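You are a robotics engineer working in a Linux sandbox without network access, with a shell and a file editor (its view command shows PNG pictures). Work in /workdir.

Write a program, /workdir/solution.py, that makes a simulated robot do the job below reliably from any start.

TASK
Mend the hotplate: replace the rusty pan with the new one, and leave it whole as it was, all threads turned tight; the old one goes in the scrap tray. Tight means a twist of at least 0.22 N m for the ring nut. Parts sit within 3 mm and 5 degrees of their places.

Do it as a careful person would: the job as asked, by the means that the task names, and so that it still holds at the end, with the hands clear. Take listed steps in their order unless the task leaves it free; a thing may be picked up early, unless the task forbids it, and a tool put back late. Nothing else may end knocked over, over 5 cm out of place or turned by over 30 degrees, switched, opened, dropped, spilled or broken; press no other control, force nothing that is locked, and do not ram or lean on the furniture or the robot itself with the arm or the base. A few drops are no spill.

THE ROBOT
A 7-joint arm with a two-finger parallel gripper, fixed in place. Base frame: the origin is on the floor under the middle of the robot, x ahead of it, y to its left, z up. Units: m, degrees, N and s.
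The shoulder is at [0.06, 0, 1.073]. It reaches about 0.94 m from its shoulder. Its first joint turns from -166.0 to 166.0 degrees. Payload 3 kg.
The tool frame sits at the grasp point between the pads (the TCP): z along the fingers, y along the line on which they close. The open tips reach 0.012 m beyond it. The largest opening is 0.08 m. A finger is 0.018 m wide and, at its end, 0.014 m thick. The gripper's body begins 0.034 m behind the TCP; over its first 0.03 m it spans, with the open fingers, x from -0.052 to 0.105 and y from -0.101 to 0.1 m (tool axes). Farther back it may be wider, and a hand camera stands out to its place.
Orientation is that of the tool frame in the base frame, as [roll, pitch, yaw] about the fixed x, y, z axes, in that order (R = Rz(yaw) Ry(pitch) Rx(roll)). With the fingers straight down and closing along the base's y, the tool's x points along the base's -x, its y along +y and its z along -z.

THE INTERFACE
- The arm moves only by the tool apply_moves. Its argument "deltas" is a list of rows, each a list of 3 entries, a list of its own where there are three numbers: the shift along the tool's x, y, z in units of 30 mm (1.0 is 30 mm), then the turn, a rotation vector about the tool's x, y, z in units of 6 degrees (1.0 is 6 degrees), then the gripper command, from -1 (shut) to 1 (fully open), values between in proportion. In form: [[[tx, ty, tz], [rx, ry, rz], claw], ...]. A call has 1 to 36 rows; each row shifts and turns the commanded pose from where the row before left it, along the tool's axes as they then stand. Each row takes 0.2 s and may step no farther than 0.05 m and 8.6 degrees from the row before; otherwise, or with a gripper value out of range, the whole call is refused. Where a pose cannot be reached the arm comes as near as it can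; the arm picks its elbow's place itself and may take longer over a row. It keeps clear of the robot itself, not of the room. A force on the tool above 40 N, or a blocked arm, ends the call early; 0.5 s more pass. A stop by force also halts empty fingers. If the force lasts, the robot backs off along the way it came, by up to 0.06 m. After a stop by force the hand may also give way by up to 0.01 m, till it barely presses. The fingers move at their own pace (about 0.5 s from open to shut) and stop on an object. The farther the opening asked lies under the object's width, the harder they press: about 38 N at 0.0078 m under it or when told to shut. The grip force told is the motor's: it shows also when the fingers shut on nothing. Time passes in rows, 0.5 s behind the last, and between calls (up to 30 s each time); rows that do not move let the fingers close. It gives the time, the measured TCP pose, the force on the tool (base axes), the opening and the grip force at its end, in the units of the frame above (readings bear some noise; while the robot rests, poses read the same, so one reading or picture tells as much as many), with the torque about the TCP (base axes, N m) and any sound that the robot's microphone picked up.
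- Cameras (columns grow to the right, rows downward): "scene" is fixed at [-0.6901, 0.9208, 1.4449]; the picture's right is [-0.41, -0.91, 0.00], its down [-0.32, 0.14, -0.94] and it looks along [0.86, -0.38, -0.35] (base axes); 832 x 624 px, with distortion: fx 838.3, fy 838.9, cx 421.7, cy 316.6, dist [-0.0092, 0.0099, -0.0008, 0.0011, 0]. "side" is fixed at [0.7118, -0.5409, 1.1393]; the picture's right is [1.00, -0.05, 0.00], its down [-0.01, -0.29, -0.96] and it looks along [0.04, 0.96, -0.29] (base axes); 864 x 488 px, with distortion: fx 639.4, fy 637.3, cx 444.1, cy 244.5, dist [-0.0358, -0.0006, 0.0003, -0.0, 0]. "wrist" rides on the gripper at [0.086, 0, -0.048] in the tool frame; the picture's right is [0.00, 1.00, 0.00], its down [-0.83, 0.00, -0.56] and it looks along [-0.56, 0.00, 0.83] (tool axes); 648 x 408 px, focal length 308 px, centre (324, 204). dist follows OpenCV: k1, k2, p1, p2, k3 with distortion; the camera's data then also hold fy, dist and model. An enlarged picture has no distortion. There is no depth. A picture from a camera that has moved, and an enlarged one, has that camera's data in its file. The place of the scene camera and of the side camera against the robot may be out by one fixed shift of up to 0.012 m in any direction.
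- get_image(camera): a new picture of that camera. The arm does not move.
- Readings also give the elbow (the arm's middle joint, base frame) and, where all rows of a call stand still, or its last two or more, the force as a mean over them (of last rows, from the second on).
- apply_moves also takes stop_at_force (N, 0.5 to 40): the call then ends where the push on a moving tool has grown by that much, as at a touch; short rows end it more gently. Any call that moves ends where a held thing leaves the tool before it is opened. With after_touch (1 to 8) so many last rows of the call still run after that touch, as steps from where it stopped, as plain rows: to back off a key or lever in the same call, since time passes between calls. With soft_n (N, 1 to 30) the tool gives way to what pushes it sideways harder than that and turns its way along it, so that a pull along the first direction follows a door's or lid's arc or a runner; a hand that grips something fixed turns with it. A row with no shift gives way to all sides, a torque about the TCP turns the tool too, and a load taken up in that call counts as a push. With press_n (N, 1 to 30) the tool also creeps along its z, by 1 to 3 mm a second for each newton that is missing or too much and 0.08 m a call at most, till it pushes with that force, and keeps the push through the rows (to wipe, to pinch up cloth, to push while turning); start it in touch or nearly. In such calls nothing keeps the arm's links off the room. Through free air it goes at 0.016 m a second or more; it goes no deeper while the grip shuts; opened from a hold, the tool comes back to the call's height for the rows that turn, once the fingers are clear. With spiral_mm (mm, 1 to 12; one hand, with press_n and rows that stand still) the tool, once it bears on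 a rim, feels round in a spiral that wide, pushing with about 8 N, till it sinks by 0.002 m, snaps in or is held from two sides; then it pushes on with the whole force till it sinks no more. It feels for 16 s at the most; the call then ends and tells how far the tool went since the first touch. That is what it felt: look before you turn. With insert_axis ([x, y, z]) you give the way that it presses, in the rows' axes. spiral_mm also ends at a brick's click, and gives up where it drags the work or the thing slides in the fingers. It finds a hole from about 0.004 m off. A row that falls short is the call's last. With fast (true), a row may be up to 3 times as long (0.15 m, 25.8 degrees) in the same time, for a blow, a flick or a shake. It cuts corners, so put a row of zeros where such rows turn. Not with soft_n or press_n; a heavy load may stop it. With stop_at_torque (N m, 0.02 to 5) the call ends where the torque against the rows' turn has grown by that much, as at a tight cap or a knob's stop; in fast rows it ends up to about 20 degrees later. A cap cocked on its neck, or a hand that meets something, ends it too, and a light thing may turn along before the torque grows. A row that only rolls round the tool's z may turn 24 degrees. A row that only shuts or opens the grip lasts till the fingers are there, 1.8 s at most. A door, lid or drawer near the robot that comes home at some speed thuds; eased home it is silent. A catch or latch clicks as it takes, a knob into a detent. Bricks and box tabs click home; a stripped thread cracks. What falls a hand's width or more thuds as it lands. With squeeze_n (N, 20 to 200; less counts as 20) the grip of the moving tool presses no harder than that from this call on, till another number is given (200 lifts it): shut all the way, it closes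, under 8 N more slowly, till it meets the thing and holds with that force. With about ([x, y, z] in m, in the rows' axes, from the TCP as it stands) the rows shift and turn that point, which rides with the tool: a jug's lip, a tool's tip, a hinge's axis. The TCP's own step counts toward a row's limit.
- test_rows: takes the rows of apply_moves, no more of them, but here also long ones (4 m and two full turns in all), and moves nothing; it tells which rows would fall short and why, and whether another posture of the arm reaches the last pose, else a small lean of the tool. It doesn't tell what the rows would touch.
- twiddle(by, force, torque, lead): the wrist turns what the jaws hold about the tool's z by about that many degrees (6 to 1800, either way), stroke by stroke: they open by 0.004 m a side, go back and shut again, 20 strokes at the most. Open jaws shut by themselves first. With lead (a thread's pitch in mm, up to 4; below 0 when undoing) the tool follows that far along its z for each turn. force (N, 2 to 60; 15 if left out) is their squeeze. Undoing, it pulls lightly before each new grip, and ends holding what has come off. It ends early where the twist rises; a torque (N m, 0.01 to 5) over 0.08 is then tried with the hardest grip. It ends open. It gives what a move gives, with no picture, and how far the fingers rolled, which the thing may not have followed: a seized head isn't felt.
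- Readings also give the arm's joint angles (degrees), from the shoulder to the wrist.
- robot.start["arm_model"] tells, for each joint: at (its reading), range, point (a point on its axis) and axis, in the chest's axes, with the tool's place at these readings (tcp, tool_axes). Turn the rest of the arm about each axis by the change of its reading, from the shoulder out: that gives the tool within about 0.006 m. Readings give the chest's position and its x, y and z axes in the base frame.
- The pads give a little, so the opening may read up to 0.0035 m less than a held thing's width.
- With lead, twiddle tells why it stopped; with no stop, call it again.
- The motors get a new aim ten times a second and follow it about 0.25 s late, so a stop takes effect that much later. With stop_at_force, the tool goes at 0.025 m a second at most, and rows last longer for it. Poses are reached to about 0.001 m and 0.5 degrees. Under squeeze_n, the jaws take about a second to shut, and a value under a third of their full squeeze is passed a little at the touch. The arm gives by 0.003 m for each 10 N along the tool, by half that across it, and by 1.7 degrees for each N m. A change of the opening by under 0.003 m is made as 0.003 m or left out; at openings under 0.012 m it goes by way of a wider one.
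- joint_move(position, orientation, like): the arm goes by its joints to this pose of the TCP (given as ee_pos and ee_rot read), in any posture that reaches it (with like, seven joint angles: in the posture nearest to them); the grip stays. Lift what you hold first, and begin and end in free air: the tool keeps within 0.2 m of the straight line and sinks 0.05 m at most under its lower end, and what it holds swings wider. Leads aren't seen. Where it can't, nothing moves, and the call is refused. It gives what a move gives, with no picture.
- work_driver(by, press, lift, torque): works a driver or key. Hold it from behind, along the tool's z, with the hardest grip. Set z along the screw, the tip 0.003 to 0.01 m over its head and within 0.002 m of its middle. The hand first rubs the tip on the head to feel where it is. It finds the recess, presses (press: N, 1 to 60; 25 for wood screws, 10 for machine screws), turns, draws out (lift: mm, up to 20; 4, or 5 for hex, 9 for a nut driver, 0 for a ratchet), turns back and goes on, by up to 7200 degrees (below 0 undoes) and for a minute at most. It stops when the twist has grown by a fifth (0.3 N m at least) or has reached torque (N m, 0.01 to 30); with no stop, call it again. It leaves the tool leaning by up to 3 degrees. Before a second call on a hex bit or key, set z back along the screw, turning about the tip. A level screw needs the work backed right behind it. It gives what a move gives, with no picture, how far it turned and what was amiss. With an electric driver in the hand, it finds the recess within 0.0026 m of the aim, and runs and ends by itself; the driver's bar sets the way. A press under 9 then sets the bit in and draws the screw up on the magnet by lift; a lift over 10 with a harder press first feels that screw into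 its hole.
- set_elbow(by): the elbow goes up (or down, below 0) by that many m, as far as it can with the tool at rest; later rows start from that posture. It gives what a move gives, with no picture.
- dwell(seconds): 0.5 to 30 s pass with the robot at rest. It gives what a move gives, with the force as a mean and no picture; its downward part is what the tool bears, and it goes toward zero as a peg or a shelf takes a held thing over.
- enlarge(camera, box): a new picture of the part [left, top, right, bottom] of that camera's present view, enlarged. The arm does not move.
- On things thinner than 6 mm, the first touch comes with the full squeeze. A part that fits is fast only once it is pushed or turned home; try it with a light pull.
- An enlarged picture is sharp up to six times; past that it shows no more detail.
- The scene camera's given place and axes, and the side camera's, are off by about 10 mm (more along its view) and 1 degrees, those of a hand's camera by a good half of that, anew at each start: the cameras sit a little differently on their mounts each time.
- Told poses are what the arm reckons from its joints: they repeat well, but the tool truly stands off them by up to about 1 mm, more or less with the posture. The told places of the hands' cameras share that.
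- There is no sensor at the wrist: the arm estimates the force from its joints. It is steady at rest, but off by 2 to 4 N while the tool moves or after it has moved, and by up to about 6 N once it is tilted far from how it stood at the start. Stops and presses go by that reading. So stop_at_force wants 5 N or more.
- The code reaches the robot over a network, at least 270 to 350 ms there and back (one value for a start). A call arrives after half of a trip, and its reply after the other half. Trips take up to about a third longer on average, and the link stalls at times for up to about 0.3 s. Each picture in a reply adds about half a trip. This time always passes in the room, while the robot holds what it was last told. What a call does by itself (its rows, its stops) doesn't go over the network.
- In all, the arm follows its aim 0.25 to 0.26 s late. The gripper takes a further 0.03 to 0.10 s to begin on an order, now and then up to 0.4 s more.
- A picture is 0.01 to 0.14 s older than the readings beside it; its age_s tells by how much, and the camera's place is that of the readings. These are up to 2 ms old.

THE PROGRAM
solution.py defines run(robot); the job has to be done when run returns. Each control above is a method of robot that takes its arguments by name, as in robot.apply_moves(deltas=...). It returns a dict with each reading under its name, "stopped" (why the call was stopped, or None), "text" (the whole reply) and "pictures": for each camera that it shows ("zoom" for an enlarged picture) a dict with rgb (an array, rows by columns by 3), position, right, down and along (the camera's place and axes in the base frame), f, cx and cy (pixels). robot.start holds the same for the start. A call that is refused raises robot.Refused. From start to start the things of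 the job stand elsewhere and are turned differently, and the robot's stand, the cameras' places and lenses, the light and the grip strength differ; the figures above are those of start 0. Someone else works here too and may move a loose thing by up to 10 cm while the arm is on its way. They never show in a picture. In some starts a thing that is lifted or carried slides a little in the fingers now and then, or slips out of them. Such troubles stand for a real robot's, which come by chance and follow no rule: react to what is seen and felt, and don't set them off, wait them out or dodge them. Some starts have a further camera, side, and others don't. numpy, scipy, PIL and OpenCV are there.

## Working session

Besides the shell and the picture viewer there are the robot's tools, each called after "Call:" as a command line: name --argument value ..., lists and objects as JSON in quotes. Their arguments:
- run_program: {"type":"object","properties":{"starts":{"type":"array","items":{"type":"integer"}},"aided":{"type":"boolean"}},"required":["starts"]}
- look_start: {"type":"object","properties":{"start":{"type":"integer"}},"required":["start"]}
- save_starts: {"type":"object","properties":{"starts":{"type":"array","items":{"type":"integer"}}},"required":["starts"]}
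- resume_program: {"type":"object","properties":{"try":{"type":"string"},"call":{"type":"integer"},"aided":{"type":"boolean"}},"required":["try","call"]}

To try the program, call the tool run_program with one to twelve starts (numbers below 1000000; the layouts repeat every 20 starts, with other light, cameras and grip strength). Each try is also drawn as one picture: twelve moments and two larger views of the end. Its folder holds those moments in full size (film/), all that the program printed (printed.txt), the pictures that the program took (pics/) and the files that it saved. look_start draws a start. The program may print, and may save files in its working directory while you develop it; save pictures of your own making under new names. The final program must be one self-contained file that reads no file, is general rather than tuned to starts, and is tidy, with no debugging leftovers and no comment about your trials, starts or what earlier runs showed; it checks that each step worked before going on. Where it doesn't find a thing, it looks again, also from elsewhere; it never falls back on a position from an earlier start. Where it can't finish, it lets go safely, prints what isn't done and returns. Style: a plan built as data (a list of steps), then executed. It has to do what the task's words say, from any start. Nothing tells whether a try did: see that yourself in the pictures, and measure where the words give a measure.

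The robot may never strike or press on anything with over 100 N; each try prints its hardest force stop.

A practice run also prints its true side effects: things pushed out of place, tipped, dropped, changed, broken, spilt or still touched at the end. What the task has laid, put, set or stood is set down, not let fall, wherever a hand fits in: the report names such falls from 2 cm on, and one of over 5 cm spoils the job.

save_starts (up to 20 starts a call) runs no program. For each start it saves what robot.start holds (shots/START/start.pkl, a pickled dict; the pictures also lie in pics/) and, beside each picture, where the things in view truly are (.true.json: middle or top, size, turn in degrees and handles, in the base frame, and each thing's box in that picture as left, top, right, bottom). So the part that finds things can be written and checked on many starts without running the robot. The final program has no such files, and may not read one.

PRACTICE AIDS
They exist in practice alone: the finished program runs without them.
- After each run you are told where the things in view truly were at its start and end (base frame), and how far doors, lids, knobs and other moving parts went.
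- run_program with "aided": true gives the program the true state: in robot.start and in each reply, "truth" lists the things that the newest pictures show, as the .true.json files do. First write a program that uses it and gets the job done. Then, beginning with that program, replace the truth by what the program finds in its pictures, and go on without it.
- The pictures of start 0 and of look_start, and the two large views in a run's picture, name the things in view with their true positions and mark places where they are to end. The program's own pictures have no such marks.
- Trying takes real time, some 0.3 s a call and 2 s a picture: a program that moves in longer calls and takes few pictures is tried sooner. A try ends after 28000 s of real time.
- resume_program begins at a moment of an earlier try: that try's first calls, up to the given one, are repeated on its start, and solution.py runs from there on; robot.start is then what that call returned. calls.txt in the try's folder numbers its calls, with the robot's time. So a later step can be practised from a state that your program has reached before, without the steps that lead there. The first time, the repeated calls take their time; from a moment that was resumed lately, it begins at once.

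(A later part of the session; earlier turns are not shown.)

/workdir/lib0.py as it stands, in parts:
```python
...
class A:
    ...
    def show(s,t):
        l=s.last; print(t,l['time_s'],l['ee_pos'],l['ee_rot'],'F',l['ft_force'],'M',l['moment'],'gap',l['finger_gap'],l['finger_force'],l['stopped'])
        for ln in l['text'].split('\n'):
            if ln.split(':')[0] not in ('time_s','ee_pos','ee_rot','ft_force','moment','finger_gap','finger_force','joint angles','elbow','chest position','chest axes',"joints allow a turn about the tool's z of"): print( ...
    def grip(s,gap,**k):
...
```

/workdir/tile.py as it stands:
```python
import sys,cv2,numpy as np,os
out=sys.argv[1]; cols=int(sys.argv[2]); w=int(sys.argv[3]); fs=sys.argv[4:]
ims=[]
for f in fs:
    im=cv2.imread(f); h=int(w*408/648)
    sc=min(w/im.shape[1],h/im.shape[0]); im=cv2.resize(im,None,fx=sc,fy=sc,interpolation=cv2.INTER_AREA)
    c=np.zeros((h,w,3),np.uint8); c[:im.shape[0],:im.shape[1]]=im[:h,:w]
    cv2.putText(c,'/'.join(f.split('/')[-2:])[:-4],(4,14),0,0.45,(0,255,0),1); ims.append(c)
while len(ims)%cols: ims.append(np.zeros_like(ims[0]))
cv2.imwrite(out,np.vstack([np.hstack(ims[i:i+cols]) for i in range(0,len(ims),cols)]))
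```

Call:
run_program --starts '[10,11,12,13,14,15,16,17,18,19]' --aided true

```text
start 10: the program ran to its end; ended at 41 s after 26 calls; force stops 0; side effects: none; picture: runs/011_start10/film.png
truly, at the start (base frame, m): hotplate middle [0.627, 0.375, 0.793], turned -39.0 degrees; new pan middle [0.792, 0.269, 0.756], turned -44.0 degrees; flame crown middle [0.627, 0.376, 0.839], turned -39.0 degrees; burner cap middle [0.627, 0.376, 0.85], turned -39.0 degrees; pot grate middle [0.627, 0.376, 0.844], turned -39.0 degrees; ring nut middle [0.627, 0.376, 0.821], turned -39.0 degrees; rusty pan middle [0.627, 0.376, 0.819], turned -39.0 degrees; scrap tray top [0.491, 0.554, 0.751], turned -44.0 degrees
truly, at the end (base frame, m): hotplate middle [0.627, 0.375, 0.793], turned -39.0 degrees; new pan middle [0.792, 0.269, 0.756], turned -44.0 degrees; flame crown middle [0.627, 0.376, 0.839], turned -39.0 degrees; burner cap middle [0.627, 0.376, 0.85], turned -39.0 degrees; pot grate middle [0.627, 0.376, 0.844], turned -39.0 degrees; ring nut middle [0.627, 0.376, 0.821], turned -39.0 degrees; rusty pan middle [0.627, 0.376, 0.819], turned -39.0 degrees; scrap tray top [0.491, 0.554, 0.751], turned -44.0 degrees; maple pastry board middle [0.656, 0.408, 0.741], turned -44.0 degrees; scrap tray middle [0.491, 0.554, 0.759], turned -44.0 degrees; green cutting board middle [0.774, 0.406, 0.59], turned -45.0 degrees
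go None False [11.1, -17.8, -0.2, 109.7, 0.0, 98.0, 0.0]
go None False [20.0, -13.0, 5.6, 109.3, -4.0, 94.4, -25.6]
go None False [33.5, -20.8, 28.4, 119.6, 11.4, 91.0, 7.2]
go None False [19.3, 19.3, 14.9, 100.8, -5.8, 60.7, -14.9]
go None False [29.9, 26.2, 4.0, 95.6, -2.0, 58.4, 63.5]
go None False [19.7, 27.2, 16.0, 95.4, -8.5, 58.8, -12.7]
go None False [9.4, 29.1, 28.4, 95.2, -15.7, 59.8, -88.4]
go None False [-0.9, 32.9, 41.4, 94.8, -24.3, 61.7, -163.6]
go None False [-6.3, 16.0, 38.1, 125.1, -1.5, 18.6, -111.1]
go None False [6.9, 8.4, 23.7, 129.5, 9.2, 24.3, -28.6]
go None False [18.6, 30.9, 17.0, 97.7, -10.6, 53.1, -11.2]
grip None False [18.5, 30.8, 17.0, 97.8, -10.5, 53.0, -11.2]

start 11: the program ran to its end; ended at 39 s after 26 calls; force stops 0; side effects: none; picture: runs/011_start11/film.png
truly, at the start (base frame, m): hotplate middle [0.535, 0.393, 0.793], turned -49.0 degrees; new pan middle [0.673, 0.226, 0.756], turned 108.0 degrees; flame crown middle [0.536, 0.394, 0.839], turned -49.0 degrees; burner cap middle [0.536, 0.394, 0.85], turned -49.0 degrees; pot grate middle [0.536, 0.394, 0.844], turned -49.0 degrees; ring nut middle [0.536, 0.394, 0.821], turned -49.0 degrees; rusty pan middle [0.536, 0.394, 0.819], turned -49.0 degrees; scrap tray top [0.417, 0.573, 0.751], turned -48.0 degrees; scrap tray middle [0.417, 0.573, 0.759], turned -48.0 degrees; maple pastry board middle [0.572, 0.417, 0.741], turned -48.0 degrees
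truly, at the end (base frame, m): hotplate middle [0.535, 0.393, 0.793], turned -49.0 degrees; new pan middle [0.673, 0.226, 0.756], turned 108.0 degrees; flame crown middle [0.536, 0.394, 0.839], turned -49.0 degrees; burner cap middle [0.536, 0.394, 0.85], turned -49.0 degrees; pot grate middle [0.536, 0.394, 0.844], turned -49.0 degrees; ring nut middle [0.536, 0.394, 0.821], turned -49.0 degrees; rusty pan middle [0.536, 0.394, 0.819], turned -49.0 degrees; scrap tray top [0.417, 0.573, 0.751], turned -48.0 degrees; maple pastry board middle [0.572, 0.417, 0.741], turned -48.0 degrees; scrap tray middle [0.417, 0.573, 0.759], turned -48.0 degrees
go None False [54.9, -17.6, -1.7, 109.4, -0.3, 98.2, 0.5]
go None False [50.5, -26.5, -9.0, 121.2, -3.6, 97.1, 1.6]
go None False [61.2, -8.1, 16.3, 109.8, 9.2, 88.0, 34.9]
go None False [40.5, 7.9, -0.9, 116.2, 0.3, 55.8, -1.8]
go None False [51.3, 16.1, -12.3, 111.7, 4.1, 52.9, 75.8]
go None False [41.6, 15.7, -2.0, 111.7, 0.4, 52.6, -1.8]
go None False [32.0, 15.9, 8.2, 111.5, -2.9, 53.0, -79.7]
go None False [25.4, 16.2, 15.2, 111.6, -5.4, 53.1, -157.8]
go None False [28.0, 3.3, 11.5, 138.9, 0.7, 13.1, -92.4]
go None False [29.6, -2.6, 10.0, 143.6, 2.6, 19.0, -3.7]
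go None False [33.7, 20.0, 6.3, 113.5, -3.1, 46.8, 0.6]
grip None False [33.6, 19.9, 6.3, 113.9, -3.1, 46.4, 0.6]

start 12: the program ran to its end; ended at 39 s after 26 calls; force stops 0; side effects: none; picture: runs/011_start12/film.png
truly, at the start (base frame, m): hotplate middle [0.722, 0.45, 0.793], turned -38.0 degrees; new pan middle [0.838, 0.27, 0.756], turned 122.0 degrees; flame crown middle [0.723, 0.451, 0.839], turned -38.0 degrees; burner cap middle [0.723, 0.451, 0.85], turned -38.0 degrees; pot grate middle [0.723, 0.451, 0.844], turned -38.0 degrees; ring nut middle [0.723, 0.451, 0.821], turned -38.0 degrees; rusty pan middle [0.723, 0.451, 0.819], turned -38.0 degrees; scrap tray top [0.543, 0.573, 0.751], turned -43.0 degrees; scrap tray middle [0.543, 0.573, 0.759], turned -43.0 degrees
truly, at the end (base frame, m): hotplate middle [0.722, 0.45, 0.793], turned -38.0 degrees; new pan middle [0.838, 0.27, 0.756], turned 122.0 degrees; flame crown middle [0.723, 0.451, 0.839], turned -38.0 degrees; burner cap middle [0.723, 0.451, 0.85], turned -38.0 degrees; pot grate middle [0.723, 0.451, 0.844], turned -38.0 degrees; ring nut middle [0.723, 0.451, 0.821], turned -38.0 degrees; rusty pan middle [0.723, 0.451, 0.819], turned -38.0 degrees; scrap tray top [0.543, 0.573, 0.751], turned -43.0 degrees; maple pastry board middle [0.71, 0.43, 0.741], turned -43.0 degrees; scrap tray middle [0.543, 0.573, 0.759], turned -43.0 degrees; leaflet middle [1.089, 0.553, 0.868], turned -48.0 degrees
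go None False [55.6, -17.7, -2.9, 109.5, -0.6, 98.2, 0.6]
go None False [41.8, 10.0, -15.1, 82.4, -2.7, 98.9, -25.5]
go None False [57.6, 0.4, 3.4, 99.9, 1.5, 91.7, 8.9]
go None False [39.3, 46.0, -10.4, 57.6, 7.7, 77.1, -21.8]
go None False [41.8, 59.5, -18.9, 40.9, 16.2, 81.5, 57.5]
go None False [37.3, 58.1, -7.7, 41.7, 6.4, 80.5, -20.0]
go None False [34.3, 58.2, -0.6, 41.4, 0.3, 80.5, -98.4]
go None False [29.7, 58.6, 10.5, 41.0, -9.3, 81.0, -175.6]
go None False [28.1, 31.4, 4.8, 95.5, 12.3, 30.0, -119.5]
go None False [43.4, 27.0, -13.5, 101.0, 22.4, 35.7, -36.1]
go None False [41.2, 59.1, -15.1, 48.2, 13.2, 74.0, -22.2]
grip None False [41.2, 59.0, -15.0, 48.5, 13.3, 73.8, -22.3]

start 13: the program ran to its end; ended at 41 s after 26 calls; force stops 0; side effects: none; picture: runs/011_start13/film.png
truly, at the start (base frame, m): hotplate middle [0.625, 0.425, 0.793], turned -43.0 degrees; new pan middle [0.72, 0.198, 0.756], turned 140.0 degrees; flame crown middle [0.626, 0.426, 0.839], turned -43.0 degrees; burner cap middle [0.626, 0.426, 0.85], turned -43.0 degrees; pot grate middle [0.626, 0.426, 0.844], turned -43.0 degrees; ring nut middle [0.626, 0.426, 0.821], turned -43.0 degrees; rusty pan middle [0.626, 0.426, 0.819], turned -43.0 degrees; scrap tray top [0.438, 0.519, 0.751], turned -43.0 degrees; scrap tray middle [0.438, 0.519, 0.759], turned -43.0 degrees; maple pastry board middle [0.606, 0.376, 0.741], turned -43.0 degrees
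truly, at the end (base frame, m): hotplate middle [0.625, 0.425, 0.793], turned -43.0 degrees; new pan middle [0.72, 0.198, 0.756], turned 140.0 degrees; flame crown middle [0.626, 0.426, 0.839], turned -43.0 degrees; burner cap middle [0.626, 0.426, 0.85], turned -43.0 degrees; pot grate middle [0.626, 0.426, 0.844], turned -43.0 degrees; ring nut middle [0.626, 0.426, 0.821], turned -43.0 degrees; rusty pan middle [0.626, 0.426, 0.819], turned -43.0 degrees; scrap tray top [0.438, 0.519, 0.751], turned -43.0 degrees; maple pastry board middle [0.606, 0.376, 0.741], turned -43.0 degrees; scrap tray middle [0.438, 0.519, 0.759], turned -43.0 degrees; leaflet middle [1.0, 0.421, 0.868], turned -44.0 degrees
go None False [45.5, -17.8, -3.8, 109.7, -0.7, 98.0, 0.7]
go None False [42.3, -9.4, -8.6, 105.3, -4.1, 95.9, -13.1]
go None False [55.5, -5.3, 13.8, 106.6, 5.6, 89.9, 21.6]
go None False [39.9, 23.6, -4.1, 93.6, 1.9, 62.8, -11.9]
go None False [48.2, 32.1, -14.1, 87.4, 8.4, 61.6, 65.1]
go None False [38.6, 31.3, -2.3, 87.5, 1.4, 61.2, -11.3]
go None False [27.6, 31.7, 11.5, 87.5, -6.8, 61.4, -86.8]
go None False [18.5, 33.2, 23.1, 87.5, -14.4, 62.1, -162.0]
go None False [19.7, 17.0, 16.6, 119.9, 2.1, 19.2, -104.0]
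go None False [32.7, 11.3, 2.7, 125.0, 8.5, 24.4, -18.7]
go None False [38.9, 34.6, -2.6, 89.8, 1.8, 55.8, -11.2]
grip None False [39.0, 34.7, -2.5, 89.6, 1.8, 55.7, -11.1]

start 14: the program ran to its end; ended at 39 s after 26 calls; force stops 0; side effects: none; picture: runs/011_start14/film.png
truly, at the start (base frame, m): hotplate middle [0.73, 0.377, 0.793], turned -52.0 degrees; new pan middle [0.862, 0.22, 0.756], turned 58.0 degrees; flame crown middle [0.731, 0.378, 0.839], turned -52.0 degrees; burner cap middle [0.731, 0.378, 0.85], turned -52.0 degrees; pot grate middle [0.731, 0.378, 0.844], turned -52.0 degrees; ring nut middle [0.731, 0.378, 0.821], turned -52.0 degrees; rusty pan middle [0.731, 0.378, 0.819], turned -52.0 degrees; scrap tray top [0.551, 0.498, 0.751], turned -47.0 degrees
truly, at the end (base frame, m): hotplate middle [0.73, 0.377, 0.793], turned -52.0 degrees; new pan middle [0.862, 0.22, 0.756], turned 58.0 degrees; flame crown middle [0.731, 0.378, 0.839], turned -52.0 degrees; burner cap middle [0.731, 0.378, 0.85], turned -52.0 degrees; pot grate middle [0.731, 0.378, 0.844], turned -52.0 degrees; ring nut middle [0.731, 0.378, 0.821], turned -52.0 degrees; rusty pan middle [0.731, 0.378, 0.819], turned -52.0 degrees; scrap tray top [0.551, 0.498, 0.751], turned -47.0 degrees; maple pastry board middle [0.709, 0.344, 0.741], turned -47.0 degrees; scrap tray middle [0.551, 0.498, 0.759], turned -47.0 degrees; leaflet middle [1.111, 0.436, 0.868], turned -62.0 degrees
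go None False [30.4, -17.8, -3.0, 109.6, -0.9, 98.0, 0.8]
go None False [30.2, 1.8, -3.9, 92.3, -2.3, 97.8, -12.0]
go None False [46.1, 6.3, 14.0, 92.8, 2.8, 92.3, 22.1]
go None False [29.1, 36.4, -0.3, 73.1, 0.3, 70.7, -9.3]
go None False [36.7, 45.9, -11.8, 63.8, 9.0, 71.3, 67.5]
go None False [28.4, 45.2, 1.4, 64.3, -1.3, 70.6, -8.3]
go None False [20.2, 46.1, 14.6, 64.1, -11.0, 71.1, -84.0]
go None False [12.8, 48.1, 27.1, 63.8, -21.0, 72.3, -159.9]
go None False [12.9, 26.6, 16.7, 105.6, -6.2, 24.2, -96.6]
go None False [26.8, 20.4, 1.3, 111.2, 6.0, 28.9, -14.8]
go None False [29.9, 47.5, -0.8, 67.4, 0.5, 65.1, -8.9]
grip None False [29.9, 47.5, -0.8, 67.6, 0.5, 64.7, -9.0]

start 15: the program ran to its end; ended at 40 s after 26 calls; force stops 0; side effects: none; picture: runs/011_start15/film.png
truly, at the start (base frame, m): hotplate middle [0.585, 0.411, 0.793], turned -44.0 degrees; new pan middle [0.68, 0.24, 0.756], turned -44.0 degrees; flame crown middle [0.585, 0.412, 0.839], turned -44.0 degrees; burner cap middle [0.585, 0.412, 0.85], turned -44.0 degrees; pot grate middle [0.585, 0.412, 0.844], turned -44.0 degrees; ring nut middle [0.585, 0.412, 0.821], turned -44.0 degrees; rusty pan middle [0.585, 0.412, 0.819], turned -44.0 degrees; scrap tray top [0.376, 0.523, 0.751], turned -44.0 degrees; scrap tray middle [0.376, 0.523, 0.759], turned -44.0 degrees
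truly, at the end (base frame, m): hotplate middle [0.585, 0.411, 0.793], turned -44.0 degrees; new pan middle [0.68, 0.24, 0.756], turned -44.0 degrees; flame crown middle [0.585, 0.412, 0.839], turned -44.0 degrees; burner cap middle [0.585, 0.412, 0.85], turned -44.0 degrees; pot grate middle [0.585, 0.412, 0.844], turned -44.0 degrees; ring nut middle [0.585, 0.412, 0.821], turned -44.0 degrees; rusty pan middle [0.585, 0.412, 0.819], turned -44.0 degrees; scrap tray top [0.376, 0.523, 0.751], turned -44.0 degrees; maple pastry board middle [0.542, 0.378, 0.741], turned -44.0 degrees; scrap tray middle [0.376, 0.523, 0.759], turned -44.0 degrees; green cutting board middle [0.633, 0.406, 0.59], turned -45.0 degrees; leaflet middle [0.978, 0.388, 0.868], turned -46.0 degrees
go None False [82.8, -17.7, -5.0, 109.5, -1.0, 98.2, 1.3]
go None False [64.5, -18.9, -25.1, 112.8, -8.7, 96.7, -4.4]
go None False [76.9, -8.5, -2.9, 110.3, 5.1, 89.0, 27.5]
go None False [57.7, 17.4, -22.0, 104.5, 7.3, 59.5, -13.0]
go None False [65.3, 27.2, -31.5, 99.3, 16.2, 58.0, 62.2]
go None False [54.6, 24.9, -19.0, 99.5, 9.4, 57.1, -13.7]
go None False [44.7, 23.9, -7.5, 99.6, 3.3, 56.7, -90.0]
go None False [34.7, 23.8, 3.8, 99.5, -1.9, 56.8, -166.9]
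go None False [38.8, 10.4, -0.8, 128.7, 12.1, 16.4, -108.6]
go None False [48.0, 5.2, -10.9, 133.6, 9.9, 21.8, -17.2]
go None False [51.8, 28.4, -15.5, 101.3, 9.1, 51.7, -13.6]
grip None False [51.7, 28.4, -15.4, 101.5, 9.2, 51.3, -13.7]

start 16: the program ran to its end; ended at 39 s after 26 calls; force stops 0; side effects: none; picture: runs/011_start16/film.png
truly, at the start (base frame, m): hotplate middle [0.66, 0.322, 0.793], turned -43.0 degrees; new pan middle [0.782, 0.133, 0.756], turned -57.0 degrees; flame crown middle [0.661, 0.322, 0.839], turned -43.0 degrees; burner cap middle [0.661, 0.322, 0.85], turned -43.0 degrees; pot grate middle [0.661, 0.322, 0.844], turned -43.0 degrees; ring nut middle [0.661, 0.322, 0.821], turned -43.0 degrees; rusty pan middle [0.661, 0.322, 0.819], turned -43.0 degrees; scrap tray top [0.472, 0.428, 0.751], turned -46.0 degrees; scrap tray middle [0.472, 0.428, 0.759], turned -46.0 degrees
truly, at the end (base frame, m): hotplate middle [0.66, 0.322, 0.793], turned -43.0 degrees; new pan middle [0.782, 0.133, 0.756], turned -57.0 degrees; flame crown middle [0.661, 0.322, 0.839], turned -43.0 degrees; burner cap middle [0.661, 0.322, 0.85], turned -43.0 degrees; pot grate middle [0.661, 0.322, 0.844], turned -43.0 degrees; ring nut middle [0.661, 0.322, 0.821], turned -43.0 degrees; rusty pan middle [0.661, 0.322, 0.819], turned -43.0 degrees; scrap tray top [0.472, 0.428, 0.751], turned -46.0 degrees; maple pastry board middle [0.631, 0.276, 0.741], turned -46.0 degrees; scrap tray middle [0.472, 0.428, 0.759], turned -46.0 degrees; leaflet middle [1.008, 0.392, 0.868], turned -29.0 degrees
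go None False [76.5, -17.8, -6.0, 109.5, -1.6, 98.1, 1.4]
go None False [59.8, -15.1, -34.1, 108.2, -12.5, 95.7, -19.9]
go None False [73.1, -19.6, -10.0, 121.1, -0.2, 89.9, 16.9]
go None False [53.2, 21.8, -29.6, 99.9, 12.0, 61.6, -27.6]
go None False [60.2, 32.5, -38.9, 94.3, 22.6, 61.4, 47.6]
go None False [49.2, 28.8, -25.1, 94.8, 13.8, 59.5, -27.4]
go None False [40.1, 27.1, -14.3, 95.4, 7.6, 58.3, -103.9]
go None False [29.7, 26.7, -1.9, 95.0, 0.8, 58.6, -179.5]
go None False [30.3, 13.2, -3.4, 123.3, 24.7, 21.8, -131.0]
go None False [44.6, 9.0, -19.5, 127.8, 22.9, 26.9, -40.1]
go None False [46.8, 32.2, -22.0, 96.8, 14.2, 54.0, -27.6]
grip None False [46.8, 32.0, -21.9, 97.2, 14.3, 53.6, -27.7]

start 17: the program ran to its end; ended at 39 s after 26 calls; force stops 0; side effects: none; picture: runs/011_start17/film.png
truly, at the start (base frame, m): hotplate middle [0.695, 0.394, 0.793], turned -44.0 degrees; new pan middle [0.79, 0.192, 0.756], turned -77.0 degrees; flame crown middle [0.696, 0.395, 0.839], turned -44.0 degrees; burner cap middle [0.696, 0.395, 0.85], turned -44.0 degrees; pot grate middle [0.696, 0.395, 0.844], turned -44.0 degrees; ring nut middle [0.696, 0.395, 0.821], turned -44.0 degrees; rusty pan middle [0.696, 0.395, 0.819], turned -44.0 degrees; scrap tray top [0.506, 0.515, 0.751], turned -43.0 degrees
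truly, at the end (base frame, m): hotplate middle [0.695, 0.394, 0.793], turned -44.0 degrees; new pan middle [0.79, 0.192, 0.756], turned -77.0 degrees; flame crown middle [0.696, 0.395, 0.839], turned -44.0 degrees; burner cap middle [0.696, 0.395, 0.85], turned -44.0 degrees; pot grate middle [0.696, 0.395, 0.844], turned -44.0 degrees; ring nut middle [0.696, 0.395, 0.821], turned -44.0 degrees; rusty pan middle [0.696, 0.395, 0.819], turned -44.0 degrees; scrap tray top [0.506, 0.515, 0.751], turned -43.0 degrees; maple pastry board middle [0.674, 0.372, 0.741], turned -43.0 degrees; scrap tray middle [0.506, 0.515, 0.759], turned -43.0 degrees; leaflet middle [1.077, 0.496, 0.868], turned -51.0 degrees
go None False [-0.4, -17.7, -1.1, 109.5, -0.4, 98.3, 0.3]
go None False [14.0, -1.5, 12.6, 96.5, -3.9, 96.2, -19.7]
go None False [29.3, -4.6, 31.3, 104.9, 5.3, 90.8, 13.9]
go None False [17.9, 32.9, 17.5, 80.4, -10.1, 68.5, -9.8]
go None False [29.1, 39.7, 3.8, 73.7, -2.9, 66.7, 67.2]
go None False [20.2, 40.9, 16.6, 73.2, -11.8, 67.5, -8.9]
go None False [11.7, 43.2, 29.2, 73.2, -20.7, 68.8, -84.7]
go None False [4.6, 46.8, 40.9, 72.7, -30.5, 71.2, -160.2]
go None False [-4.2, 27.5, 36.3, 109.8, -18.0, 24.5, -95.2]
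go None False [8.9, 18.7, 21.2, 115.8, -0.8, 27.6, -17.5]
go None False [21.0, 43.6, 14.8, 76.1, -11.4, 62.0, -8.9]
grip None False [21.0, 43.6, 14.9, 76.0, -11.4, 61.9, -8.8]

start 18: the program ran to its end; ended at 44 s after 26 calls; force stops 0; side effects: none; picture: runs/011_start18/film.png
truly, at the start (base frame, m): hotplate middle [0.652, 0.402, 0.793], turned -45.0 degrees; new pan middle [0.743, 0.229, 0.756], turned -48.0 degrees; flame crown middle [0.653, 0.403, 0.839], turned -45.0 degrees; burner cap middle [0.653, 0.403, 0.85], turned -45.0 degrees; pot grate middle [0.653, 0.403, 0.844], turned -45.0 degrees; ring nut middle [0.653, 0.403, 0.821], turned -45.0 degrees; rusty pan middle [0.653, 0.403, 0.819], turned -45.0 degrees; scrap tray top [0.459, 0.532, 0.751], turned -48.0 degrees; scrap tray middle [0.459, 0.532, 0.759], turned -48.0 degrees
truly, at the end (base frame, m): hotplate middle [0.652, 0.402, 0.793], turned -45.0 degrees; new pan middle [0.743, 0.229, 0.756], turned -48.0 degrees; flame crown middle [0.653, 0.403, 0.839], turned -45.0 degrees; burner cap middle [0.653, 0.403, 0.85], turned -45.0 degrees; pot grate middle [0.653, 0.403, 0.844], turned -45.0 degrees; ring nut middle [0.653, 0.403, 0.821], turned -45.0 degrees; rusty pan middle [0.653, 0.403, 0.819], turned -45.0 degrees; scrap tray top [0.459, 0.532, 0.751], turned -48.0 degrees; maple pastry board middle [0.615, 0.376, 0.741], turned -48.0 degrees; scrap tray middle [0.459, 0.532, 0.759], turned -48.0 degrees; leaflet middle [1.039, 0.399, 0.868], turned -42.0 degrees
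go None False [64.6, -17.9, -4.5, 109.8, -1.1, 97.8, 0.8]
go None False [53.4, -8.6, -21.4, 103.8, -5.8, 95.8, -12.3]
go None False [65.6, -4.9, 0.9, 106.2, 4.4, 89.8, 21.1]
go None False [47.0, 26.3, -16.2, 90.7, 7.7, 64.5, -16.0]
go None False [55.0, 36.1, -27.3, 84.3, 17.8, 63.9, 59.3]
go None False [45.5, 33.9, -14.6, 84.5, 9.0, 62.8, -16.0]
go None False [36.0, 33.0, -2.3, 84.9, 1.3, 62.3, -91.5]
go None False [24.2, 33.4, 12.5, 85.1, -7.5, 62.2, -167.0]
go None False [28.7, 17.7, 4.9, 117.8, 10.4, 20.3, -110.7]
go None False [44.8, 13.0, -12.2, 122.8, 15.4, 25.6, -24.2]
go None False [44.5, 36.9, -13.0, 87.1, 9.1, 57.1, -15.9]
grip None False [44.5, 36.8, -13.0, 87.3, 9.1, 56.9, -15.9]

start 19: the program ran to its end; ended at 41 s after 26 calls; force stops 0; side effects: none; picture: runs/011_start19/film.png
truly, at the start (base frame, m): hotplate middle [0.446, 0.41, 0.793], turned -42.0 degrees; new pan middle [0.581, 0.275, 0.756], turned 131.0 degrees; flame crown middle [0.447, 0.411, 0.839], turned -42.0 degrees; burner cap middle [0.447, 0.411, 0.85], turned -42.0 degrees; pot grate middle [0.447, 0.411, 0.844], turned -42.0 degrees; ring nut middle [0.447, 0.411, 0.821], turned -42.0 degrees; rusty pan middle [0.447, 0.411, 0.819], turned -42.0 degrees; scrap tray top [0.326, 0.589, 0.751], turned -44.0 degrees; scrap tray middle [0.326, 0.589, 0.759], turned -44.0 degrees
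truly, at the end (base frame, m): hotplate middle [0.446, 0.41, 0.793], turned -42.0 degrees; new pan middle [0.581, 0.275, 0.756], turned 131.0 degrees; flame crown middle [0.447, 0.411, 0.839], turned -42.0 degrees; burner cap middle [0.447, 0.411, 0.85], turned -42.0 degrees; pot grate middle [0.447, 0.411, 0.844], turned -42.0 degrees; ring nut middle [0.447, 0.411, 0.821], turned -42.0 degrees; rusty pan middle [0.447, 0.411, 0.819], turned -42.0 degrees; scrap tray top [0.326, 0.589, 0.751], turned -44.0 degrees; maple pastry board middle [0.49, 0.442, 0.741], turned -44.0 degrees; scrap tray middle [0.326, 0.589, 0.759], turned -44.0 degrees
go None False [89.5, -17.6, -4.0, 109.5, -1.3, 98.1, 1.2]
go None False [73.2, -38.3, -19.2, 128.1, -9.4, 100.3, 10.6]
go None False [83.7, -14.9, 5.4, 117.4, 9.2, 86.6, 39.6]
go None False [63.8, -0.7, -17.2, 127.3, -0.4, 53.3, -1.3]
go None False [70.0, 8.0, -23.8, 123.4, 4.6, 49.5, 75.4]
go None False [62.4, 7.6, -16.0, 123.5, 3.0, 49.3, -3.5]
go None False [55.4, 7.5, -8.7, 123.5, 1.3, 49.3, -82.1]
go None False [55.1, 7.4, -8.5, 123.6, 1.7, 49.1, -162.6]
go None False [49.8, -4.7, -3.2, 149.0, 0.8, 10.7, -92.0]
go None False [39.6, -11.0, 7.6, 153.3, 5.2, 17.7, -5.1]
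go None False [38.4, 12.1, 8.3, 125.5, -2.3, 42.7, 0.3]
grip None False [38.6, 12.1, 8.2, 125.6, -2.9, 42.6, 0.9]
```

```bash
cd /workdir; cat > truth.py <<'E'
import pickle,glob,numpy as np
def rdir(i): return 'runs/%s_start%d'%('010' if i<10 else '011',i)
def load(f): return pickle.load(open(f,'rb'))
def truth(i):
    T={}
    for f in glob.glob(rdir(i)+'/*.pkl'):
        for t in load(f)['truth'] or []:
            if 'centre' in t: T[t['name']]=t
    return T
E
cat > ortho.py <<'E'
from truth import *
import cv2
ims=[]
for i in range(20):
    T=truth(i); b=T['maple pastry board']; a=np.radians(b['yaw']); ex=np.array([np.cos(a),np.sin(a),0]); ey=np.array([-np.sin(a),np.cos(a),0]); o=np.array(b['centre'])*[1,1,0]
    f=lambda n: '%s %6.3f %6.3f'%(n[:4],(np.array(T[n]['centre'])-o)@ex,(np.array(T[n]['centre'])-o)@ey) if n in T else ''
    print(i,f('ring nut'),f('new pan'),f('scrap tray'),f('leaflet'),'shoulder %.3f %.3f'%((np.array([0.06,0,0])-o)@ex,(np.array([0.06,0,0])-o)@ey), T['leaflet']['size'] if 'leaflet' in T else '')
    xs=np.arange(-0.8,0.65,0.003); ys=np.arange(0.45,-0.35,-0.003)
    X,Y=np.meshgrid(xs,ys); W=o+X[...,None]*ex+Y[...,None]*ey+[0,0,0.735]
    out=np.zeros(X.shape+(3,),np.uint8)
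    for n in ['o2','o1']:
        p=load(rdir(i)+'/%s.pkl'%n); d=W-p['position']; z=d@p['along']; u=p['cx']+p['f']*(d@p['right'])/z; v=p['cy']+p['f']*(d@p['down'])/z
        im=cv2.remap(p['rgb'],u.astype('f4'),v.astype('f4'),cv2.INTER_LINEAR); m=(u>0)&(u<647)&(v>0)&(v<300)&((X>-0.3)|(n=='o2')); out[m]=im[m]
    r=np.hypot(W[...,0]-0.06,W[...,1]); out[abs(r-0.79)<0.002]=(255,0,0)
    out=out[:,:,::-1].copy(); cv2.putText(out,str(i),(5,25),0,0.8,(0,255,0),2); ims.append(out)
cv2.imwrite('pics/t.png',np.vstack([np.hstack(ims[r*4:r*4+4]) for r in range(5)]))
E
python3 ortho.py
```

```text
0 ring -0.009 -0.054 new   0.204 -0.047 scra -0.220 -0.009  shoulder -0.186 -0.715 
1 ring  0.004  0.029 new   0.190 -0.063 scra -0.220 -0.009 leaf  0.228  0.357 shoulder -0.098 -0.544 [0.42, 0.193, 0.265]
2 ring -0.005 -0.019 new   0.210 -0.037 scra -0.220 -0.010 leaf  0.158  0.371 shoulder -0.141 -0.597 [0.42, 0.193, 0.265]
3 ring -0.001 -0.048 new   0.195 -0.005 scra -0.219 -0.009  shoulder -0.069 -0.617 
4 ring -0.008  0.048 new   0.204  0.090 scra -0.220 -0.011 leaf  0.255  0.351 shoulder -0.177 -0.601 [0.42, 0.193, 0.265]
5 ring  0.003 -0.042 new   0.201 -0.073 scra -0.220 -0.011  shoulder -0.153 -0.713 
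6 ring -0.010 -0.032 new   0.209  0.084 scra -0.220 -0.010  shoulder -0.137 -0.649 
7 ring  0.014 -0.013 new   0.195 -0.005 scra -0.220 -0.012 leaf  0.120  0.354 shoulder -0.164 -0.603 [0.42, 0.193, 0.265]
8 ring -0.004 -0.052 new   0.205  0.059 scra -0.220 -0.011  shoulder -0.143 -0.616 
9 ring  0.006 -0.047 new   0.195 -0.004 scra -0.220 -0.012  shoulder -0.064 -0.768 
10 ring  0.001 -0.043 new   0.194 -0.006 scra -0.220 -0.010  shoulder -0.145 -0.708 
11 ring -0.007 -0.042 new   0.210 -0.053 scra -0.220 -0.011  shoulder -0.033 -0.660 
12 ring -0.005  0.024 new   0.203 -0.030 scra -0.220 -0.009 leaf  0.193  0.348 shoulder -0.182 -0.758 [0.42, 0.193, 0.265]
13 ring -0.019  0.050 new   0.205 -0.052 scra -0.220 -0.010 leaf  0.257  0.302 shoulder -0.143 -0.647 [0.42, 0.193, 0.265]
14 ring -0.010  0.039 new   0.195  0.027 scra -0.220 -0.011 leaf  0.207  0.357 shoulder -0.191 -0.709 [0.42, 0.193, 0.265]
15 ring  0.007  0.054 new   0.195 -0.003 scra -0.220 -0.011 leaf  0.307  0.310 shoulder -0.084 -0.607 [0.42, 0.193, 0.265]
16 ring -0.012  0.054 new   0.208  0.009 scra -0.220 -0.009 leaf  0.178  0.352 shoulder -0.198 -0.602 [0.42, 0.193, 0.265]
17 ring  0.000  0.032 new   0.208 -0.053 scra -0.220 -0.010 leaf  0.210  0.366 shoulder -0.195 -0.691 [0.42, 0.193, 0.265]
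18 ring  0.005  0.046 new   0.195 -0.003 scra -0.220 -0.012 leaf  0.267  0.330 shoulder -0.092 -0.664 [0.42, 0.193, 0.265]
19 ring -0.009 -0.052 new   0.181 -0.057 scra -0.220 -0.008  shoulder -0.002 -0.617 
```

View /workdir/pics/t.png

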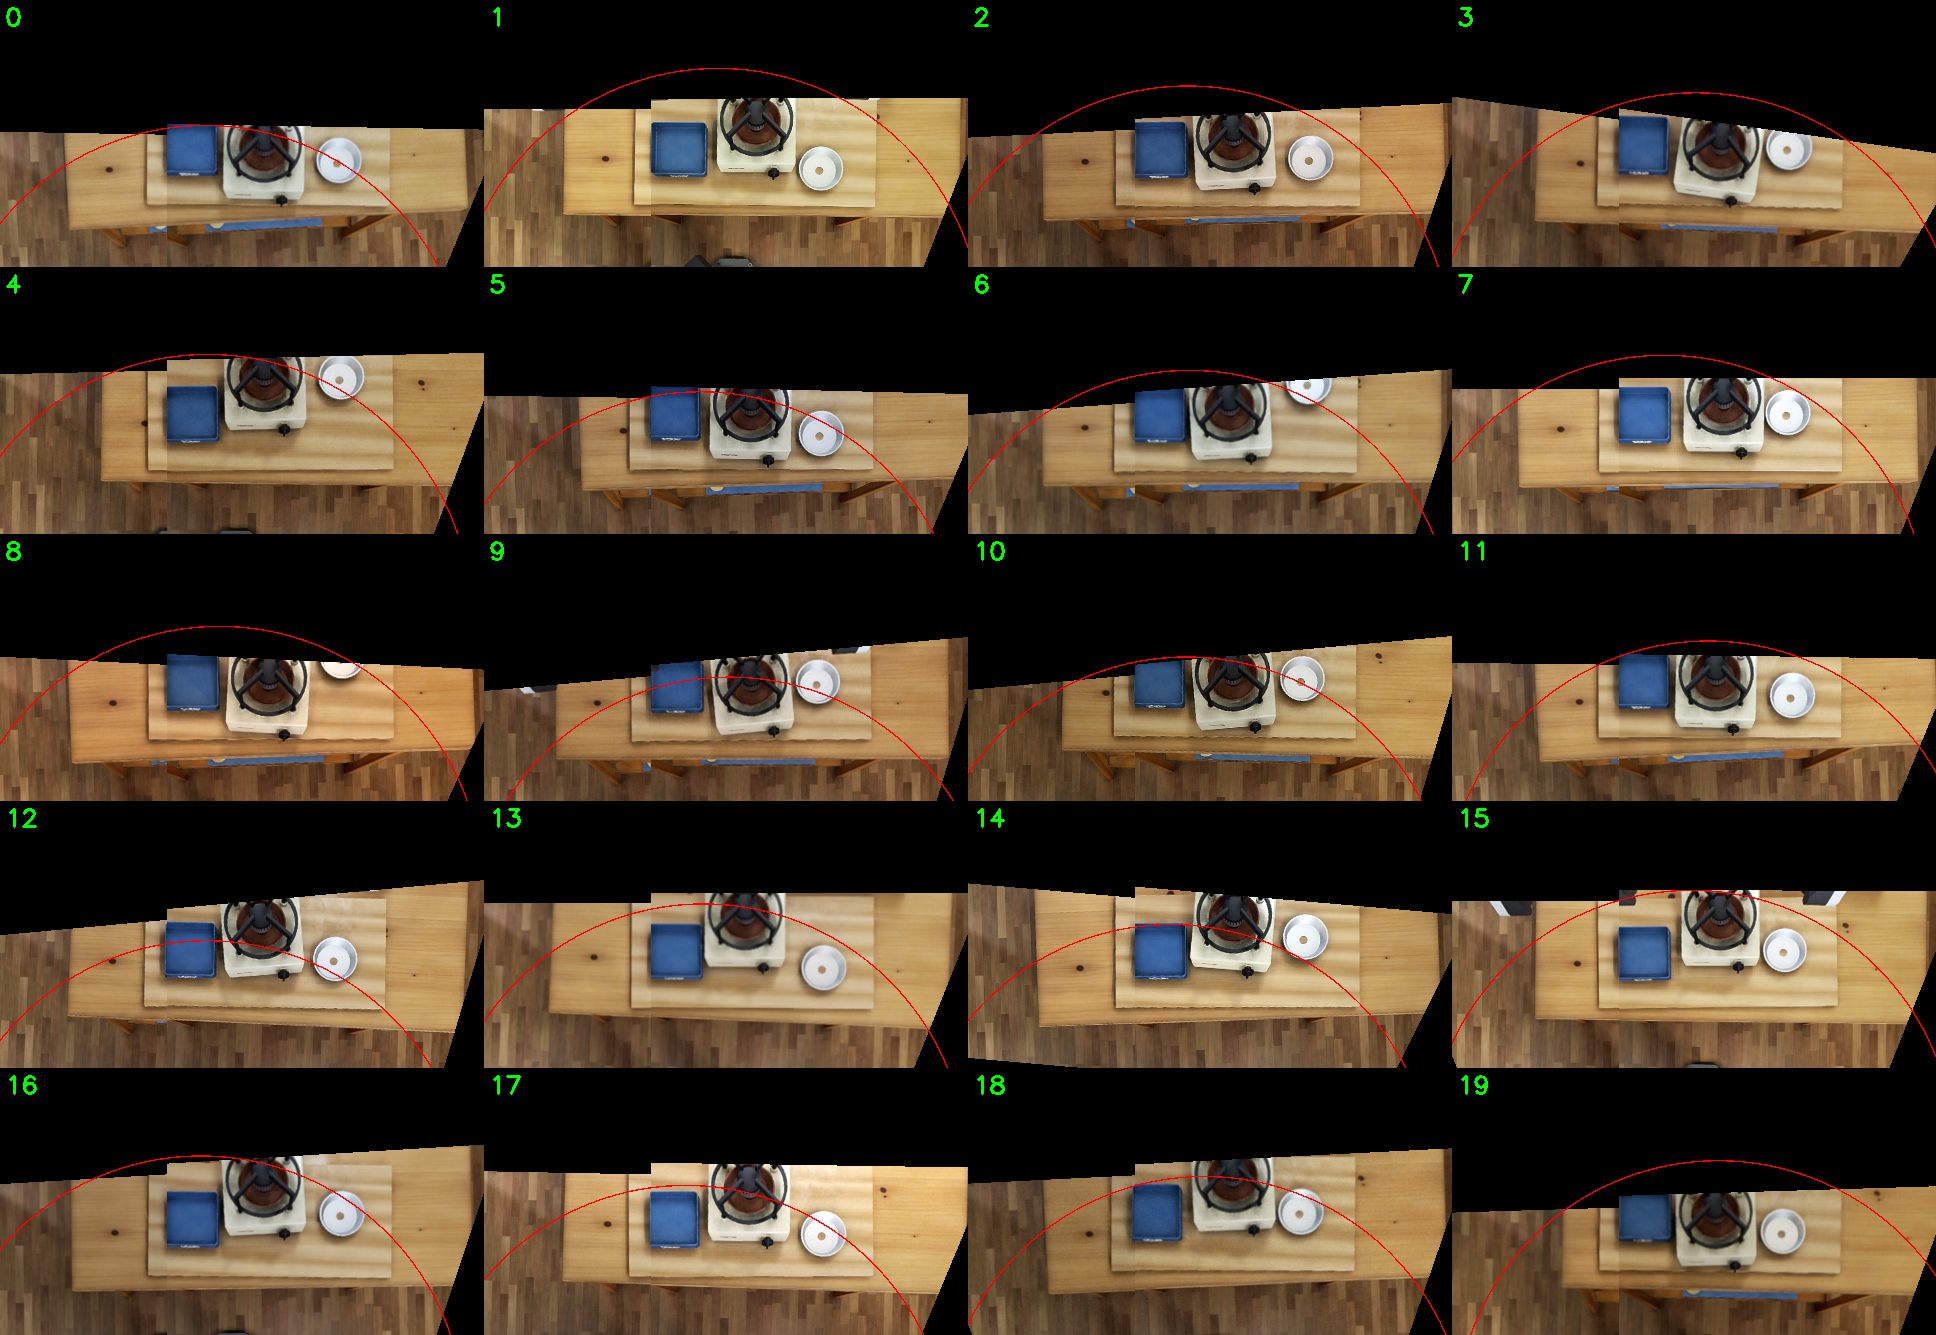

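```bash
cd /workdir; cat > chk.py <<'E'
from truth import *
from scipy.spatial.transform import Rotation as Rot
np.set_printoptions(suppress=True,precision=2,linewidth=200)
for i in [0,1,2,4,15]:
    o=[]
    for k in range(8):
        p=load(rdir(i)+'/c%d.pkl'%k); R=Rot.from_euler('xyz',p['ee_rot'],degrees=True).as_matrix()
        M=R.T@np.stack([p['right'],p['down'],p['along']],1)
        o.append(np.r_[R.T@(p['position']-p['ee_pos'])*1e3,Rot.from_matrix(M).as_euler('ZXY',degrees=True)])
    print(i,np.mean(o,0),np.std(o,0),p['f'])
E
python3 chk.py; python3 tile.py pics/t.png 3 648 runs/010_start{0,4}/{fl,fr,fm}.png runs/011_start{15,12}/{fl,fr,fm}.png
```

```text
0 [ 86.27  -0.03 -47.27  89.9  -34.25  -0.05] [0.75 1.03 0.35 0.2  0.08 0.11] 307.7
1 [ 86.48   0.31 -47.51  90.07 -34.22   0.02] [1.2  1.02 0.44 0.11 0.03 0.04] 307.7
2 [ 85.73  -0.53 -47.37  90.09 -34.24   0.03] [1.06 0.88 0.36 0.13 0.05 0.08] 307.7
4 [ 85.16  -0.09 -47.23  89.92 -34.24  -0.04] [1.   0.93 0.35 0.15 0.07 0.06] 307.7
15 [ 85.46  -0.51 -47.12  90.02 -34.28   0.01] [1.02 0.92 0.28 0.1  0.08 0.08] 307.7
```

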